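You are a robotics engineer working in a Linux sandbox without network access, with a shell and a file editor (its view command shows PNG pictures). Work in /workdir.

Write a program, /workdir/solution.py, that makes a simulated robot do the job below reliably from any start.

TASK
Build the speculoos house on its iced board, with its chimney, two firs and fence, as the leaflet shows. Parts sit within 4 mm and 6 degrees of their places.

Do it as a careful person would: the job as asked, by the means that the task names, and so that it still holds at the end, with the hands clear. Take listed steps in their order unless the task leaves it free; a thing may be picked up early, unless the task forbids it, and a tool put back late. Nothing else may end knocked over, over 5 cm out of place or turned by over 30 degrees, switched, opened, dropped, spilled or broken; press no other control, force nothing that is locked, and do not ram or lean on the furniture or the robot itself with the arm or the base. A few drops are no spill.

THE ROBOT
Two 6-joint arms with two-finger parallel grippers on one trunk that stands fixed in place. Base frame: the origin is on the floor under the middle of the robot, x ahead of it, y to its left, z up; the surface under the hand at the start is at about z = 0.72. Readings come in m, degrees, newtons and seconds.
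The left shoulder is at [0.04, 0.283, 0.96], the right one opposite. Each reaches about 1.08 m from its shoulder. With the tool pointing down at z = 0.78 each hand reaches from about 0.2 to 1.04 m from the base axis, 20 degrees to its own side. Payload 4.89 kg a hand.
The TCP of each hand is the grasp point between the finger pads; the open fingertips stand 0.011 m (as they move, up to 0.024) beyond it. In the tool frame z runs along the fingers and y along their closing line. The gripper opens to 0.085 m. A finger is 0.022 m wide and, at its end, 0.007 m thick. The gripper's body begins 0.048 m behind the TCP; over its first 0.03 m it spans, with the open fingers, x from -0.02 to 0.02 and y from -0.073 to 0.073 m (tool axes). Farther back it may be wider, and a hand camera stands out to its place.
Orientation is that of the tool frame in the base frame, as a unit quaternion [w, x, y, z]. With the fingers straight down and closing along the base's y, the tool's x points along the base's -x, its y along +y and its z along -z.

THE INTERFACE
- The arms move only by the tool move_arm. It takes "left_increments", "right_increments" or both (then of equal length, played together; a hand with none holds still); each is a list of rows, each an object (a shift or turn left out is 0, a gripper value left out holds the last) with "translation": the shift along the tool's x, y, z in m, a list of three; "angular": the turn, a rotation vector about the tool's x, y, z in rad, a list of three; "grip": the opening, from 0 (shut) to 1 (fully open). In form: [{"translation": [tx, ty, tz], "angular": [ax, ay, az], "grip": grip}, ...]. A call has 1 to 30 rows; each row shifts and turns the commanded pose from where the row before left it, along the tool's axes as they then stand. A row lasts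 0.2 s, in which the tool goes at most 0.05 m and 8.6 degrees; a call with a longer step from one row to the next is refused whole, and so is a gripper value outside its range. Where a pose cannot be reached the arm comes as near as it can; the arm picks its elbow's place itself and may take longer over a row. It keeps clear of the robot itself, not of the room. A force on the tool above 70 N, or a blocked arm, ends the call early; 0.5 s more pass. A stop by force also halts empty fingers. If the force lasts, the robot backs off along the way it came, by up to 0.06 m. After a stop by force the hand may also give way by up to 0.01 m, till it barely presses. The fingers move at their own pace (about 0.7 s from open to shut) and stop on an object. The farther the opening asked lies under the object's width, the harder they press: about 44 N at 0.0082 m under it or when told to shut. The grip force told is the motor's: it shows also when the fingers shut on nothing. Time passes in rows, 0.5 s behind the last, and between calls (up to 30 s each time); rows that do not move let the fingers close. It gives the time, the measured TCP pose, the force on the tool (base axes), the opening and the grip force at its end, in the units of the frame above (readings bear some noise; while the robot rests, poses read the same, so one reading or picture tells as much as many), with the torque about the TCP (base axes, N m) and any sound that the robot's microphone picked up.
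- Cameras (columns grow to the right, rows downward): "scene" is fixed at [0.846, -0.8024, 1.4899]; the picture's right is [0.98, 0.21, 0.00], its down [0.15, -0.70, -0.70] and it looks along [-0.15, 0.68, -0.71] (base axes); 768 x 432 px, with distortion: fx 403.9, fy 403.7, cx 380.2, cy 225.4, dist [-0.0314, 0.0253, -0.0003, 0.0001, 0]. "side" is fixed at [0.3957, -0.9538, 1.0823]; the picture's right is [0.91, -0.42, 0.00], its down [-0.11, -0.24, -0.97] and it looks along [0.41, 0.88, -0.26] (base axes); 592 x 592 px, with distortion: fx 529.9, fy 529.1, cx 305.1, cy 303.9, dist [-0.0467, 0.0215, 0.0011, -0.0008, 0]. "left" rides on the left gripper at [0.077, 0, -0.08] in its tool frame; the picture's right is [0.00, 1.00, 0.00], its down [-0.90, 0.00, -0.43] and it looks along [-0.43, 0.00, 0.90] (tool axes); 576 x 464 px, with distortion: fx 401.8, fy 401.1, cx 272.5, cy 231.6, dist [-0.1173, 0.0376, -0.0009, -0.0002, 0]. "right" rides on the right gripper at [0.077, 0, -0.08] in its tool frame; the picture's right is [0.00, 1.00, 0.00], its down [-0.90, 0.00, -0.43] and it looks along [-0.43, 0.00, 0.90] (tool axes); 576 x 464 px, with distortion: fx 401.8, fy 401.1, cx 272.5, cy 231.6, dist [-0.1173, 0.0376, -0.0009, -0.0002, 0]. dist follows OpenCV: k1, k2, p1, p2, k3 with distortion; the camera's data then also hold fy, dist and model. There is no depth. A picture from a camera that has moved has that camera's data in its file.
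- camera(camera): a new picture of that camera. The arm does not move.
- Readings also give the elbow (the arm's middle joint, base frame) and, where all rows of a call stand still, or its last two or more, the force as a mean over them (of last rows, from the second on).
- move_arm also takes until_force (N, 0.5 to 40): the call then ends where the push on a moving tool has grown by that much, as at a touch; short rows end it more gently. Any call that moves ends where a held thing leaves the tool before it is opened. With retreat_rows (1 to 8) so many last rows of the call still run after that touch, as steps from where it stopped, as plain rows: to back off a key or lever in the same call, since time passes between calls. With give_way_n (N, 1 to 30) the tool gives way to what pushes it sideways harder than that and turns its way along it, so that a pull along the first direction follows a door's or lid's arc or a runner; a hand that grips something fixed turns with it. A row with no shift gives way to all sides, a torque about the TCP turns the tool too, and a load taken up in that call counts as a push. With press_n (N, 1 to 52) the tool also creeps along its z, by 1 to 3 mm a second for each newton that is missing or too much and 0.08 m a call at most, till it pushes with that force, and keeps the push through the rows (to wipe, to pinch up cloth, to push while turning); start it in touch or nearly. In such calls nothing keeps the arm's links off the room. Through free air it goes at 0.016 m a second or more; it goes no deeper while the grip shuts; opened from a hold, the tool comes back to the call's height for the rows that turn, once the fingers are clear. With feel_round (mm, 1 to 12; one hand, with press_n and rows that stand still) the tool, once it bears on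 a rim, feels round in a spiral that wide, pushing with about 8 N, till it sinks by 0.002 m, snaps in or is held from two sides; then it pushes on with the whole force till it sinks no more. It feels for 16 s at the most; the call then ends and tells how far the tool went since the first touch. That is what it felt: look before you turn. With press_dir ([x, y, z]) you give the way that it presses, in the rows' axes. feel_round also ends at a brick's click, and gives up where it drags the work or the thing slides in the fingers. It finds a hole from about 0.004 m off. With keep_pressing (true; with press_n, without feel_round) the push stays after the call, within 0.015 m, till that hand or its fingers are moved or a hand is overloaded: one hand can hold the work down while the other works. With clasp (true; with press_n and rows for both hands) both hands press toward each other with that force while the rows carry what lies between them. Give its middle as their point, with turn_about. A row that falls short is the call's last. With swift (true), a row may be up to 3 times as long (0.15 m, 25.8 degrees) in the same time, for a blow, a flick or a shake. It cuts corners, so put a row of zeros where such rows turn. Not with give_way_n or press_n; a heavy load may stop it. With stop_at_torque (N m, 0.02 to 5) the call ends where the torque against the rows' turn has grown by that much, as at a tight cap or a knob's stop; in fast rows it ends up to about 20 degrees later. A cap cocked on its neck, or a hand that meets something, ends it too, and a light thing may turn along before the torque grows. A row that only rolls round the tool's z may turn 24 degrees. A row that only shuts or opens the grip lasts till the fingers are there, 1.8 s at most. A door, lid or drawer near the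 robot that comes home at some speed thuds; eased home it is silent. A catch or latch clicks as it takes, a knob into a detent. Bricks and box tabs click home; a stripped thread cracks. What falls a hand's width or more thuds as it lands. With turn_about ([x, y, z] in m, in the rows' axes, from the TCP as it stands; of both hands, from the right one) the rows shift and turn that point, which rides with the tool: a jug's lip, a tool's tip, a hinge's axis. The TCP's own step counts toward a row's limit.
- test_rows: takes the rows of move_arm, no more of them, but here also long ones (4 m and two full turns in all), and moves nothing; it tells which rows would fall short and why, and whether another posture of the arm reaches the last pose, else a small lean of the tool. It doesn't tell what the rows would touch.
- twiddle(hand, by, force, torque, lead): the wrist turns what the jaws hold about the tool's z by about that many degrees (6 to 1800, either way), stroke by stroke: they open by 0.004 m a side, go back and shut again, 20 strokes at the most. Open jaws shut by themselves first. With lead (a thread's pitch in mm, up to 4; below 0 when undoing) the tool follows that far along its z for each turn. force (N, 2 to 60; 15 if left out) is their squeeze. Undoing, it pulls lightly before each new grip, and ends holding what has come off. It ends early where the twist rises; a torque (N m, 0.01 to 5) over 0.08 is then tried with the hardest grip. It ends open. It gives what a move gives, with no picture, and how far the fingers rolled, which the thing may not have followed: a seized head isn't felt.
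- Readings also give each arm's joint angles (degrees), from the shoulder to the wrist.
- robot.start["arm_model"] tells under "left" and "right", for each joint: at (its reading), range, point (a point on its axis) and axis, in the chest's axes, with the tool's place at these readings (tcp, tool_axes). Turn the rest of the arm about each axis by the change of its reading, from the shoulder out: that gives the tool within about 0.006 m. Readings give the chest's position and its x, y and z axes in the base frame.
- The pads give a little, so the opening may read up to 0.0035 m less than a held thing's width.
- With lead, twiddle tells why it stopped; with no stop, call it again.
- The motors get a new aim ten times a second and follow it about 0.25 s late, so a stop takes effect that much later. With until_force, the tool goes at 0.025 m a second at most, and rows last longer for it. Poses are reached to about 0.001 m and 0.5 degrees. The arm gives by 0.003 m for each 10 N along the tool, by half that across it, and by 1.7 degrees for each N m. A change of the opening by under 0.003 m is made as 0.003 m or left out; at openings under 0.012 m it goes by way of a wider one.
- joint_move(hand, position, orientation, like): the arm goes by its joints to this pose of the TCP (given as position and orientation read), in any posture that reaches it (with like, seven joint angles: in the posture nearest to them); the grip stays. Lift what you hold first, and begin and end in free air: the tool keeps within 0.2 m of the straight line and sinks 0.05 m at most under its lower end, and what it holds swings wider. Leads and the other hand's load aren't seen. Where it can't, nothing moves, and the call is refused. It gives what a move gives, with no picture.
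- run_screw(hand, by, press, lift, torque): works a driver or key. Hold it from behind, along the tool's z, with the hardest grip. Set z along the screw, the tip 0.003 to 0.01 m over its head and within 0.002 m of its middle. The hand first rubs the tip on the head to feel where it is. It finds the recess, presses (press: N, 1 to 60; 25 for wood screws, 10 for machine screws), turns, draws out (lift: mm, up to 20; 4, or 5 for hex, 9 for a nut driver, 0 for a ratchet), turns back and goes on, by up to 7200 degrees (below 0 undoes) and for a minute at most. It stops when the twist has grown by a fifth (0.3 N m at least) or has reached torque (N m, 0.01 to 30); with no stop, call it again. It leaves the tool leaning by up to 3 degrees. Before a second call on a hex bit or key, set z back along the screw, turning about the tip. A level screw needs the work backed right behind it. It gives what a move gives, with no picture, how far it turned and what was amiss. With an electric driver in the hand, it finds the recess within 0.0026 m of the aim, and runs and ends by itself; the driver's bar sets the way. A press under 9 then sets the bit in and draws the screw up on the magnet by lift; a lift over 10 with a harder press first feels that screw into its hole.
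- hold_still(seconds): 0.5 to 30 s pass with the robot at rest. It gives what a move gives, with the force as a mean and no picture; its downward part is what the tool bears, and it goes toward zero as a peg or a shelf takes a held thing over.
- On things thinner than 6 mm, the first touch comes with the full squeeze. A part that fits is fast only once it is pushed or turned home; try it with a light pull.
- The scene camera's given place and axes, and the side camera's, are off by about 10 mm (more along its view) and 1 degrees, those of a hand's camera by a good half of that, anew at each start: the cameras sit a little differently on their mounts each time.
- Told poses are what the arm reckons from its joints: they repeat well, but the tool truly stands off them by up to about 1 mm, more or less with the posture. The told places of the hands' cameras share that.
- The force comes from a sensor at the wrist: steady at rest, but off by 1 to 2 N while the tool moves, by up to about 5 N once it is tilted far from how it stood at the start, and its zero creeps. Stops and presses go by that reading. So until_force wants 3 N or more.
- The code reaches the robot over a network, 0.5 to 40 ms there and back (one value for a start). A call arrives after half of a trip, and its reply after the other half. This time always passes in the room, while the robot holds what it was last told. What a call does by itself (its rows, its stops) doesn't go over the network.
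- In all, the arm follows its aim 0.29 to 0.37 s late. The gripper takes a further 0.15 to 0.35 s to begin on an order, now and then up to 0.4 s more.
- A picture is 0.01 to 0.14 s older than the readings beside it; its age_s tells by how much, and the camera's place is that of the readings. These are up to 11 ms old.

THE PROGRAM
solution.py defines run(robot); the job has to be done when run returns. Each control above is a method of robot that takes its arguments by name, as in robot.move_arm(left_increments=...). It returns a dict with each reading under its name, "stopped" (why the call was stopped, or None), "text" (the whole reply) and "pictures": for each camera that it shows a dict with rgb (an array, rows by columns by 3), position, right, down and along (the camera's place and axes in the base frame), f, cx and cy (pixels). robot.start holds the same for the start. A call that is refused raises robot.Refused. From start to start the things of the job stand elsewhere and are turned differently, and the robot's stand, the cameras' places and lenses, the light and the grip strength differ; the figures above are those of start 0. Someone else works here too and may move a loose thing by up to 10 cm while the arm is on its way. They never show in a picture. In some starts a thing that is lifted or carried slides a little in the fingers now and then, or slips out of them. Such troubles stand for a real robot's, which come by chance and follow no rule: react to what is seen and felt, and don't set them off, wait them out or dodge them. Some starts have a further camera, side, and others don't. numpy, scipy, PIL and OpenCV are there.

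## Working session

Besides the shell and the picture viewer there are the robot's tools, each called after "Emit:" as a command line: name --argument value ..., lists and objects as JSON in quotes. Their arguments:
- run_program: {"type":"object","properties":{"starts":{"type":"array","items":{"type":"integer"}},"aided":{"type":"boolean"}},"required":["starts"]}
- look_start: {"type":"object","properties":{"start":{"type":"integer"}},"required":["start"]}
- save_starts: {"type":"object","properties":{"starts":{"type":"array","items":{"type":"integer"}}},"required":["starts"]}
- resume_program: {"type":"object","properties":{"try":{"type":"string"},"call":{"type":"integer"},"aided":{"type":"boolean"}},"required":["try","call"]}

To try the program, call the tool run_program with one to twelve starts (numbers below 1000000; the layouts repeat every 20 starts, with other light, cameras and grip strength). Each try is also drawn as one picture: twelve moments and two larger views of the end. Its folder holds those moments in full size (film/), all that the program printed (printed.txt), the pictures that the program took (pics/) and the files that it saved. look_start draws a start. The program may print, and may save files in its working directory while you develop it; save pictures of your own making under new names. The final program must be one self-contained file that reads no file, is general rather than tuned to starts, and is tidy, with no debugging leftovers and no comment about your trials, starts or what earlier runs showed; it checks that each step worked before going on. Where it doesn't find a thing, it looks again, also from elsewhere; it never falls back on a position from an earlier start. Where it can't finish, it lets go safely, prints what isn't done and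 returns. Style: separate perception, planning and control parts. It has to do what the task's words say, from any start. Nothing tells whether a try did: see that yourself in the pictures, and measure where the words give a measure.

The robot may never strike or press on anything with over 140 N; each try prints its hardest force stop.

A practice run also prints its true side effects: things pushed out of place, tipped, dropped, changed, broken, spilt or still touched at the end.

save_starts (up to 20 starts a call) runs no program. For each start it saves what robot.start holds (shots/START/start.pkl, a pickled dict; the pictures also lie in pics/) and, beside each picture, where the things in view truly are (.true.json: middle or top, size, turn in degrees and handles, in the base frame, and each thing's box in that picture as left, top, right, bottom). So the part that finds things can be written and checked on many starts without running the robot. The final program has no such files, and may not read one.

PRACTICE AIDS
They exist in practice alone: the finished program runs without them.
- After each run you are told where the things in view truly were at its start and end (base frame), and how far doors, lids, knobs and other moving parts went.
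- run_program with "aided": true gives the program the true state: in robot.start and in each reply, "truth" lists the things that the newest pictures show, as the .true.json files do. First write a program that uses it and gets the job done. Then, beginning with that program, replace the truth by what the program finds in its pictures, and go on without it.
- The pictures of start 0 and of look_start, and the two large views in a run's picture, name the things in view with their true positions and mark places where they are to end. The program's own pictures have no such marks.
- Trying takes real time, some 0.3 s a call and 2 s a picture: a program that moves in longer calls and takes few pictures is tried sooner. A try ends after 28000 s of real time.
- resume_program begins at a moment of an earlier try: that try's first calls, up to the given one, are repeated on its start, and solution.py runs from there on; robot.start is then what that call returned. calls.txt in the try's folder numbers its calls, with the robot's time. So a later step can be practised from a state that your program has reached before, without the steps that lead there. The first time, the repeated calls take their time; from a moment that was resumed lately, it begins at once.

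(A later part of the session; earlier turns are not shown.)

```bash
cd /workdir && ls -la . src dev keep && wc -l src/* dev/*
```

```text
.:
total 380
drwxr-xr-x 10 agent agent  4096 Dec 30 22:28 .
drwxr-xr-x 22 root  root   4096 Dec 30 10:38 ..
-rw-r--r--  1 agent agent  1090 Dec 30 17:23 body.py
-rw-r--r--  1 agent agent  4722 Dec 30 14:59 body_assembly1.py
-rw-r--r--  1 agent agent   140 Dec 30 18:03 build.sh
-rw-r--r--  1 agent agent  2818 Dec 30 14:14 cal0.py
-rw-r--r--  1 agent agent   224 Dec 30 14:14 cal0_left.npy
-rw-r--r--  1 agent agent   224 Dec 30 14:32 cal0_right.npy
-rw-r--r--  1 agent agent  1884 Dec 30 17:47 col0.py
-rw-r--r--  1 agent agent  1722 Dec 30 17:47 col1.py
-rw-r--r--  1 agent agent  1640 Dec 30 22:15 col2.py
-rw-r--r--  1 agent agent  1522 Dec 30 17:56 dbg.py
drwxr-xr-x  2 agent agent  4096 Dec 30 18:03 dev
-rw-r--r--  1 agent agent   372 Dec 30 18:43 ed.py
-rw-r--r--  1 agent agent  2802 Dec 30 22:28 ev.py
-rw-r--r--  1 agent agent  2243 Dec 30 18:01 f1.txt
-rw-r--r--  1 agent agent  2231 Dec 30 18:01 f2.txt
-rw-r--r--  1 agent agent  1029 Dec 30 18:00 feas.py
drwxr-xr-x  4 agent agent  4096 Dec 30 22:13 keep
-rw-r--r--  1 agent agent  1869 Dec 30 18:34 lg.py
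-rw-r--r--  1 agent agent   660 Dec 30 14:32 m1.py
-rw-r--r--  1 agent agent   431 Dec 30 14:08 mont.py
drwxr-xr-x  2 agent agent  4096 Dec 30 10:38 pics
drwxr-xr-x 34 agent agent  4096 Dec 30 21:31 runs
drwxr-xr-x 22 agent agent  4096 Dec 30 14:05 shots
-rw-r--r--  1 agent agent   977 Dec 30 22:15 sm.py
-rw-r--r--  1 agent agent 85317 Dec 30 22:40 sol.py
-rw-r--r--  1 agent agent 91020 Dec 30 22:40 solution.py
drwxr-xr-x  2 agent agent  4096 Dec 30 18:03 src
drwxr-xr-x  3 agent agent  4096 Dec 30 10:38 start0
-rw-r--r--  1 agent agent   320 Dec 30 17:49 t1.py
-rw-r--r--  1 agent agent  1058 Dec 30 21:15 t10.py
-rw-r--r--  1 agent agent  1615 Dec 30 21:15 t11.py
-rw-r--r--  1 agent agent   957 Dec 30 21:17 t12.py
-rw-r--r--  1 agent agent   296 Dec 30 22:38 t13.py
-rw-r--r--  1 agent agent   183 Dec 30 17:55 t2.py
-rw-r--r--  1 agent agent   939 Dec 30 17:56 t3.py
-rw-r--r--  1 agent agent   920 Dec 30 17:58 t4.py
-rw-r--r--  1 agent agent   704 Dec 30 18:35 t5.py
-rw-r--r--  1 agent agent  1072 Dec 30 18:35 t6.py
-rw-r--r--  1 agent agent   674 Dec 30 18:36 t7.py
-rw-r--r--  1 agent agent   566 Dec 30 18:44 t8.py
-rw-r--r--  1 agent agent   717 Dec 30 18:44 t9.py
-rw-r--r--  1 agent agent   603 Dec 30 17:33 t_arm.py
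-rw-r--r--  1 agent agent  2780 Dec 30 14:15 tools.py
-rw-r--r--  1 agent agent   965 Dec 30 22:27 tr.py
-rw-r--r--  1 agent agent  1360 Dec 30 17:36 truthworld.py
drwxr-xr-x  2 agent agent  4096 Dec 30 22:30 v
-rw-r--r--  1 agent agent  2045 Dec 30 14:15 xlib.py

dev:
total 16
drwxr-xr-x  2 agent agent 4096 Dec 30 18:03 .
drwxr-xr-x 10 agent agent 4096 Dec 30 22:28 ..
-rw-r--r--  1 agent agent 5703 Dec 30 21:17 99_dev.py

keep:
total 16
drwxr-xr-x  4 agent agent 4096 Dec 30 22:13 .
drwxr-xr-x 10 agent agent 4096 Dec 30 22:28 ..
drwxr-xr-x  2 agent agent 4096 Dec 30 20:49 src_010
drwxr-xr-x  2 agent agent 4096 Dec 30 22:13 src_013

src:
total 112
drwxr-xr-x  2 agent agent  4096 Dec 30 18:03 .
drwxr-xr-x 10 agent agent  4096 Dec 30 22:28 ..
-rw-r--r--  1 agent agent   632 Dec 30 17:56 00_head.py
-rw-r--r--  1 agent agent 10459 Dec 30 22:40 10_geometry.py
-rw-r--r--  1 agent agent  6877 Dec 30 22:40 20_kit.py
-rw-r--r--  1 agent agent  5657 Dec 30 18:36 30_views.py
-rw-r--r--  1 agent agent  8638 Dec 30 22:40 35_fit.py
-rw-r--r--  1 agent agent  9720 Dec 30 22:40 40_search.py
-rw-r--r--  1 agent agent 11799 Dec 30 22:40 45_scene.py
-rw-r--r--  1 agent agent  4008 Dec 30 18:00 50_arm.py
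-rw-r--r--  1 agent agent 11246 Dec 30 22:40 60_plan.py
-rw-r--r--  1 agent agent  4721 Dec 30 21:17 70_control.py
-rw-r--r--  1 agent agent 11560 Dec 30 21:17 80_job.py
   17 src/00_head.py
  240 src/10_geometry.py
  138 src/20_kit.py
  112 src/30_views.py
  145 src/35_fit.py
  163 src/40_search.py
  204 src/45_scene.py
   71 src/50_arm.py
  211 src/60_plan.py
  118 src/70_control.py
  250 src/80_job.py
   85 dev/99_dev.py
 1754 total
```

```bash
cd /workdir && cat src/00* src/10* src/20*
```

```text
"""Builds the speculoos house on its iced board, in the order of the leaflet.

The file has five parts: geometry (solids and the drawings of the kit), perception (finding and measuring things
with the hand cameras), planning (reach, clearance, grasps and paths), control (guarded moves and grips) and the job.
Lengths are in metres, except in the drawings, which are in millimetres.
"""
import itertools
from collections import namedtuple
from functools import cached_property, lru_cache

import cv2
import numpy as np
from scipy.spatial.transform import Rotation

MM = 1e-3
UP = np.array([0.0, 0.0, 1.0])
HANDS = ("left", "right")


# ======================================================================================================================
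# Geometry
# ======================================================================================================================

def frame(rotation=np.eye(3), position=(0, 0, 0)):
    pose = np.eye(4)
    pose[:3, :3], pose[:3, 3] = rotation, position
    return pose


def shift(vector):
    return frame(position=vector)


def mm(x=0.0, y=0.0, z=0.0):
    """A shift given in millimetres."""
    return shift((x * MM, y * MM, z * MM))


def turn(axis, degrees):
    c, s = np.cos(np.radians(degrees)), np.sin(np.radians(degrees))
    i, j = {"x": (1, 2), "y": (2, 0), "z": (0, 1)}[axis]
    pose = np.eye(4)
    pose[i, i], pose[i, j], pose[j, i], pose[j, j] = c, -s, s, c
    return pose


def inverse(pose):
    return frame(pose[:3, :3].T, -pose[:3, :3].T @ pose[:3, 3])


def apply(pose, points):
    return points @ pose[:3, :3].T + pose[:3, 3]


def twist(step):
    """The pose given by a shift and a rotation vector."""
    return frame(Rotation.from_rotvec(step[3:6]).as_matrix(), step[:3])


def untwist(pose):
    return np.r_[pose[:3, 3], Rotation.from_matrix(pose[:3, :3]).as_rotvec()]


def apart(a, b):
    """Distance and angle (degrees) between two poses."""
    step = untwist(inverse(a) @ b)
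    return np.linalg.norm(step[:3]), np.degrees(np.linalg.norm(step[3:]))


def raised(pose, height):
    return shift(UP * height) @ pose


def heading(pose):
    return np.degrees(np.arctan2(pose[1, 0], pose[0, 0]))


def tilt(pose):
    return np.degrees(np.arccos(min(pose[2, 2], 1.0)))


def levelled(pose, level):
    """A pose stood upright at a height."""
    return shift((*pose[:2, 3], level)) @ turn("z", heading(pose))


def swung(pose, pivot, rotation):
    """A pose turned about a point by a rotation vector, both in the base frame."""
    return shift(pivot) @ twist(np.r_[0, 0, 0, rotation]) @ shift(-pivot) @ pose


def line(start, end, stride):
    """Poses on the straight way to another pose, at most a stride (m) and 8 degrees apart."""
    step = untwist(inverse(start) @ end)
    count = int(np.ceil(max(np.linalg.norm(step[:3]) / stride, np.degrees(np.linalg.norm(step[3:])) / 8, 1) - 1e-6))
    return [start @ twist(step * (i + 1) / count) for i in range(count)]


def unit(vectors):
    return vectors / (np.linalg.norm(vectors, axis=-1, keepdims=True) + 1e-12)


def mirrored(half):
    """A whole outline from its right half, which runs upward."""
    return list(half) + [(-x, z) for x, z in reversed(half) if x]


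def oblong(x0, x1, z0, z1):
    return [(x1, z0), (x1, z1), (x0, z1), (x0, z0)]


def counter_clockwise(drawn):
    """A drawn outline (mm) in metres, running counter-clockwise."""
    outline = np.array(drawn, float) * MM
    following = np.roll(outline, -1, axis=0)
    return outline[::-1] if np.sum(outline[:, 0] * following[:, 1] - outline[:, 1] * following[:, 0]) < 0 else outline


def along_outline(outline, spacing):
    """Points along a closed counter-clockwise outline, with the outward normal at each."""
    points, normals = [], []
    for a, b in zip(outline, np.roll(outline, -1, axis=0)):
        count = max(1, int(round(np.linalg.norm(b - a) / spacing)))
        points.append(a + np.outer((np.arange(count) + 0.5) / count, b - a))
        normals.append(np.tile(unit(np.array([b[1] - a[1], a[0] - b[0]])), (count, 1)))
    return np.concatenate(points), np.concatenate(normals)


def lifted(flat, y):
    """Points of the x-z plane as points in space."""
    return np.column_stack([flat[:, 0], np.broadcast_to(y, len(flat)), flat[:, 1]])


class Prism:
    """An outline in the x-z plane (mm), drawn out along y, at a place in its body's frame.

    It has a colour only if its edges stand out in pictures.
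    """

    def __init__(self, outline, thickness, colour=None, place=np.eye(4)):
        self.outline = outline = counter_clockwise(outline)
        self.half, self.colour, self.place, self.from_body = thickness * MM / 2, colour, place, inverse(place)
        (x0, z0), (x1, z1) = outline.min(0), outline.max(0)
        self.low, self.high = np.array([x0, -self.half, z0]), np.array([x1, self.half, z1])
        self.is_box = len(outline) == 4 and len(np.unique(outline[:, 0])) == len(np.unique(outline[:, 1])) == 2
        if not self.is_box:
            self.cell = 0.25 * MM
            self.origin = outline.min(0) - 4 * MM
            size = np.ceil((outline.max(0) + 4 * MM - self.origin) / self.cell).astype(int) + 1
            mask = np.zeros(size[::-1], np.uint8)
            cv2.fillPoly(mask, [np.round((outline - self.origin) / self.cell * 16).astype(np.int32)], 1, shift=4)
            outer, inner = (cv2.distanceTransform(m, cv2.DIST_L2, cv2.DIST_MASK_PRECISE) for m in (1 - mask, mask))
            self.field = (outer - inner + mask) * self.cell

    def local_distance(self, points):
        """Signed distance from points in the prism's own frame."""
        if self.is_box:
            beyond = np.maximum(self.low - points, points - self.high)
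            return np.linalg.norm(np.maximum(beyond, 0), axis=-1) + np.minimum(beyond.max(-1), 0)
        cells = (points[..., ::2] - self.origin) / self.cell
        kept = np.clip(cells, 0, np.array(self.field.shape[::-1]) - 1)
        index = np.round(kept).astype(int)
        flat = self.field[index[..., 1], index[..., 0]] + np.linalg.norm(cells - kept, axis=-1) * self.cell
        across = np.abs(points[..., 1]) - self.half
        return np.hypot(np.maximum(flat, 0), np.maximum(across, 0)) + np.minimum(np.maximum(flat, across), 0)

    def hides(self, eye, points, margin):
        """Which points (body frame) the prism, grown by a margin, hides from an eye."""
        eye, points = apply(self.from_body, eye), apply(self.from_body, points)
        rays = points - eye
        rays[np.abs(rays) < 1e-9] = 1e-9
        ends = (self.low - margin - eye) / rays, (self.high + margin - eye) / rays
        enter = np.maximum(np.minimum(*ends).max(1), 0)
        leave = np.minimum(np.maximum(*ends).min(1), 1 - 1.5 * MM / np.linalg.norm(rays, axis=1))
        hit = enter < leave
        if not self.is_box and hit.any():
            steps = enter[hit, None] + (leave - enter)[hit, None] * np.linspace(0.02, 0.98, 20)
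            hit[hit] = self.local_distance(eye + rays[hit, None] * steps[..., None]).min(1) < margin + 1e-6
        return hit

    def edges(self, spacing):
        """Points on the edges (body frame), each with the normals of the two faces that meet there."""
        flat, normals = along_outline(self.outline, spacing)
        rows = [(lifted(flat, side * self.half), lifted(normals, 0), np.tile([0.0, side, 0.0], (len(flat), 1)))
                for side in (-1, 1)]
        sides = along_outline(self.outline, 1.0)[1]
        count = max(3, int(round(4 * self.half / spacing)))
        ys = ((np.arange(count) + 0.5) / count * 2 - 1) * self.half * 0.85
        for corner, before, after in zip(self.outline, np.roll(sides, 1, axis=0), sides):
            if before[0] * after[1] - before[1] * after[0] > 0.3:
                rows.append(tuple(lifted(np.tile(v, (count, 1)), y) for v, y in ((corner, ys), (before, 0), (after, 0))))
        points, first, second = (np.concatenate(column) for column in zip(*rows))
        return apply(self.place, points), first @ self.place[:3, :3].T, second @ self.place[:3, :3].T

    def faces(self, spacing, inset=0.0):
        """Points spread over the faces (body frame), with their normals."""
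        def spread(low, high):
            count = max(1, int(round((high - low) / spacing)))
            return low + (np.arange(count) + 0.5) / count * (high - low)
        grid = np.array(list(itertools.product(spread(self.low[0], self.high[0]), spread(self.low[2], self.high[2]))))
        grid = grid[self.local_distance(lifted(grid, 0)) < -min(inset, 0.9 * self.half)]
        rim, normals = along_outline(self.outline, spacing)
        rows = [(lifted(grid, side * self.half), np.tile([0.0, side, 0.0], (len(grid), 1))) for side in (-1, 1)]
        rows += [(lifted(rim, y), lifted(normals, 0)) for y in spread(-self.half, self.half)]
        points, normals = (np.concatenate(column) for column in zip(*rows))
        return apply(self.place, points), normals @ self.place[:3, :3].T


def block(x, y, z, colour=None):
    """A box, given by its three ranges in millimetres."""
    return Prism(oblong(*x, *z), y[1] - y[0], colour, mm(y=(y[0] + y[1]) / 2))


class Shape:
    """A rigid body: prisms, and flat patches on them.

    A patch is an outline, a colour and a place at which it faces -y. One without colour is a gap in the biscuit's brown.
    """

    def __init__(self, prisms, patches=()):
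        self.prisms, self.patches = prisms, patches
        corners = np.concatenate([apply(p.place, lifted(p.outline, side * p.half)) for p in prisms for side in (-1, 1)])
        self.corners, self.low, self.high = corners, corners.min(0), corners.max(0)
        self.middle, self.radius = (self.low + self.high) / 2, np.linalg.norm(self.high - self.low) / 2

    @lru_cache(maxsize=None)
    def hull_points(self, spacing=4 * MM):
        """Points all over the surface, for clearance checks."""
        return np.concatenate([self.corners] + [p.edges(spacing)[0] for p in self.prisms]
                              + [p.faces(2 * spacing)[0] for p in self.prisms])

    def distance(self, points, limit=0.03):
        """The least distance from any of the points (body frame), or the limit."""
        points = points[np.all((points > self.low - limit) & (points < self.high + limit), axis=1)]
        if not len(points):
            return limit
        return min(limit, self.distances(points).min())

    def distances(self, points):
        return np.min([p.local_distance(apply(p.from_body, points)) for p in self.prisms], axis=0)

    def hides(self, eye, points, margin):
        hidden = np.zeros(len(points), bool)
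        for prism in self.prisms:
            hidden |= prism.hides(eye, points, margin)
        return hidden


class Thing:
    """A shape at a pose in the base frame. A part that is built in has a seat: its pose in the board's frame."""

    def __init__(self, kind, pose, shape=None):
        self.kind, self.shape, self.pose, self.seat = kind, shape or SHAPES[kind], pose, None

    @property
    def centre(self):
        return apply(self.pose, self.shape.middle)


# The kit. Upright parts have their origin in the middle of their foot, x along them and z up. A roof half has its
# origin under its middle and x toward its eave. The board and the racks have theirs in the middle of their tops.

NOMINAL_TABLE = 0.72
PLATE = 7.0
PITCH = 42.0
BOARD_HEIGHT, RACK_HEIGHT = 12.0, 9.0
KNOB_X, KNOB_WIDTH, KNOB_TOP = 12.0, 24.0, 25.0
HOOK_CORNER = (65.7, 64.3)
FACING_UP = turn("x", -90)
LEAFLET_FACE = turn("y", 27.8) @ turn("z", -90)


def plate(half_outline, patches):
    """A flat biscuit with the same patches on both faces."""
    both = [(outline, colour, turn("z", angle) @ mm(y=-PLATE / 2)) for outline, colour in patches for angle in (0, 180)]
    return Shape([Prism(mirrored(half_outline), PLATE, "biscuit")], both)


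def window(half_width, low, high):
    return oblong(-half_width, half_width, low, high), None


def rails(x, y, half_length, height, groove):
    return [block((x - half_length, x + half_length), (low, low + 5), (0, height))
            for low in (y - groove / 2 - 5, y + groove / 2)]


def board_shape():
    prisms = [block((-160, 160), (-105, 105), (-BOARD_HEIGHT, 0))]
    for x, y, rail, stop in ((0, -12, 33, 61), (0, 68, 33, 61), (62, -78, 36, 37), (-62, -78, 36, 37)):
        prisms += rails(x, y, rail, 11, 8)
        prisms += [block((x + s * (stop + 2.5) - 2.5, x + s * (stop + 2.5) + 2.5), (y - 9, y + 9), (0, 11))
                   for s in (-1, 1)]
    for x, y in FIR_SOCKETS:
        prisms.append(block((x - 22, x + 22), (y - 14, y + 14), (0, 11)))
    ring = np.array([(np.cos(a), np.sin(a)) for a in np.radians(np.arange(0, 360, 30))]) * 6.0
    sweets = [(ring + (x, y), colour, mm(z=0.6) @ FACING_UP) for x, y, colour in SWEETS]
    return Shape(prisms, [(oblong(-159.8, 159.8, -104.8, 104.8), "white", mm(z=-0.5) @ FACING_UP)] + sweets)


def rack_shape(width, slots):
    prisms = [block((-width / 2, width / 2), (-135, 135), (-RACK_HEIGHT, 0), "wood")]
    for kind, x, y, half_length in slots:
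        prisms += rails(x, y, half_length, 14, 10)
    return Shape(prisms)


FIR_SOCKETS = ((118, 30), (-118, 0))
SWEETS = ((3, -34, "red"), (-3, -51, "yellow"), (3, -68, "green"), (-3, -85, "red"))
RACK_SLOTS = {
    "wall rack": (("fence", -46, -100, 34), ("fence", 46, -100, 34), ("side wall", 0, -45, 60), ("side wall", 0, 5, 60),
                  ("door gable", 0, 55, 60), ("window gable", 0, 105, 60)),
    "roof rack": (("forked fir", -55, -50, 20), ("forked fir", -55, 0, 20),
                  ("pointed fir", -55, 50, 20), ("pointed fir", -55, 100, 20)),
}
GABLE = [(58.5, 0), (60, 1.5), (60, 40.5), (76.3, 62.6), (76.5, 66), (71.9, 70.1), HOOK_CORNER, (48.6, 79.7),
         (47, 76.8), (47, 36), (39, 36), (39, 85.3), (37.3, 89.9), (0, 123.5)]
FIR = [(14, 0), (15.5, 1.5), (15.5, 13.6), (32, 15.8), (18, 37.2), (25.6, 37.3), (13, 58.5), (17.7, 58.7)]
NEEDLES = [([(side * x, z) for x, z in outline], "green") for side in (-1, 1) for outline in (
    [(8, 18.5), (25.3, 18.5), (14, 35), (8, 35)], [(8, 40.3), (20.3, 40.3), (10, 56), (8, 56)])]
DOOR = mirrored([(15, 9), (15, 40), (13.9, 45.7), (10.6, 50.6), (5.7, 53.9), (0, 55)])

SHAPES = {
    "board": board_shape(),
    "wall rack": rack_shape(190, RACK_SLOTS["wall rack"]),
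    "roof rack": rack_shape(220, RACK_SLOTS["roof rack"]),
    "leaflet": Shape([Prism([(0, 0), (190, 0), (190, 100), (140, 266)], 420)],
                     [(oblong(-210, 210, 1, 298), "white", LEAFLET_FACE)]),
    "door gable": plate(GABLE, [(DOOR, None), window(8.7, 73.6, 91.6)]),
    "window gable": plate(GABLE, [window(18.6, 24.3, 53.7)]),
    "side wall": plate([(34.5, 0), (36, 2.5), (36, 37), (44, 37), (44, 2.5), (45.5, 0), (56, 0), (56, 77)],
                       [window(18.3, 28, 55.3)]),
    "fence": plate([(34.5, 0), (36, 1.5), (36, 30), (27, 40), (18, 30), (9, 40), (0, 30)], []),
    "forked fir": plate(FIR + [(8, 74), (5.5, 74), (4, 71.5), (4, 35)], NEEDLES),
    "pointed fir": plate([(4, 36.2), (4, 2.5), (5.5, 0)] + FIR + [(0, 88)], NEEDLES),
    "roof": Shape([block((-43.5, 43.5), (-58, 58), (0, PLATE), "biscuit"),
                   block((KNOB_X - 12, KNOB_X + 12), (-12, 12), (PLATE, KNOB_TOP), "pink")]),
    "chimney": Shape([Prism(mirrored([(0, 14.6), (16.2, 0), (18, 0), (18, 40)]), 22, "biscuit"),
                      block((-18, 18), (-11, 11), (40, 44), "white")]),
}

BLOCKS = ("roof", "chimney")

HOUSE = mm(y=28)
ROOF_PLACE = mm(HOOK_CORNER[0], 0, HOOK_CORNER[1]) @ turn("y", PITCH) @ mm(x=-43.5)
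STEPS = (
    ("door gable", [mm(y=-12)]),
    ("window gable", [mm(y=68)]),
    ("side wall", [HOUSE @ mm(x=side * 43) @ turn("z", 90) for side in (-1, 1)]),
    ("roof", [HOUSE @ turn("z", angle) @ ROOF_PLACE for angle in (0, 180)]),
    ("chimney", [HOUSE @ mm(z=118.3)]),
    ("forked fir", [mm(x, y) for x, y in FIR_SOCKETS]),
    ("pointed fir", [mm(x, y) @ turn("z", 90) for x, y in FIR_SOCKETS]),
    ("fence", [mm(side * 62, -78) for side in (-1, 1)]),
)
SEATS = dict(STEPS)
PARTS = list(SEATS)


def seatings(kind, seat):
    """The poses in which a part fills a seat: all but the roof halves fit it either way round."""
    return [seat @ turn("z", angle) for angle in ((0,) if kind == "roof" else (0, 180))]


# The hand, in the tool's frame.

POINTING_DOWN = turn("y", 180)
CAMERA_MOUNT = frame(np.array([[0, 1, 0], [-0.9026, 0, -0.4305], [-0.4305, 0, 0.9026]]).T, (0.077, 0, -0.08))
FULL_OPENING = 85.0
PAD_DEPTH = 12.0


def finger_reach(opening):
    """How far the fingertips stand beyond the TCP at an opening (both mm)."""
    return 24.3 - 13.3 * (max(opening - 15, 0) / 70) ** 2.3


@lru_cache(maxsize=None)
def hand_shape(opening):
    """The gripper with its camera at an opening (mm)."""
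    inner, tip = opening / 2, finger_reach(opening)
    knuckle_y, knuckle_z = np.interp(opening, (7, 25, 85), (63, 66, 69)), np.interp(opening, (7, 25, 85), (-67, -71, -88))
    finger = [(inner + 6, tip - 6), (inner + 13.5, tip - 6), (inner + 13.5, tip - 38), (inner + 6, tip - 38)]
    link = [(inner, tip - 38), (inner + 15, tip - 39), (inner + 30, tip - 45), (knuckle_y, knuckle_z + 3),
            (knuckle_y - 2, knuckle_z - 7), (40, -90), (5, -82), (6, -65)]
    pad = [(11, tip - 38), (11, tip - 4), (9.5, tip - 1.2), (7, tip)]
    prisms = [Prism(mirrored([(43, -100), (43, -78), (22, -48)]), 40, None, turn("z", 90)),
              block((-55, -30), (-19, 19), (-123, -83)),
              Prism([(63, -93), (83, -83), (98, -107), (77, -116), (36, -128), (36, -114), (68, -103)], 30),
              Prism([(39 * np.cos(a), 39 * np.sin(a)) for a in np.radians(np.arange(0, 360, 30))], 110, None,
                    mm(z=-155) @ turn("x", 90))]
    for side in (90, -90):
        prisms += [Prism(finger, 15, None, turn("z", side)), Prism(link, 32, None, turn("z", side)),
                   Prism(mirrored(pad), 7, None, mm(y=np.sign(side) * (inner + 3.5)))]
    return Shape(prisms)
```

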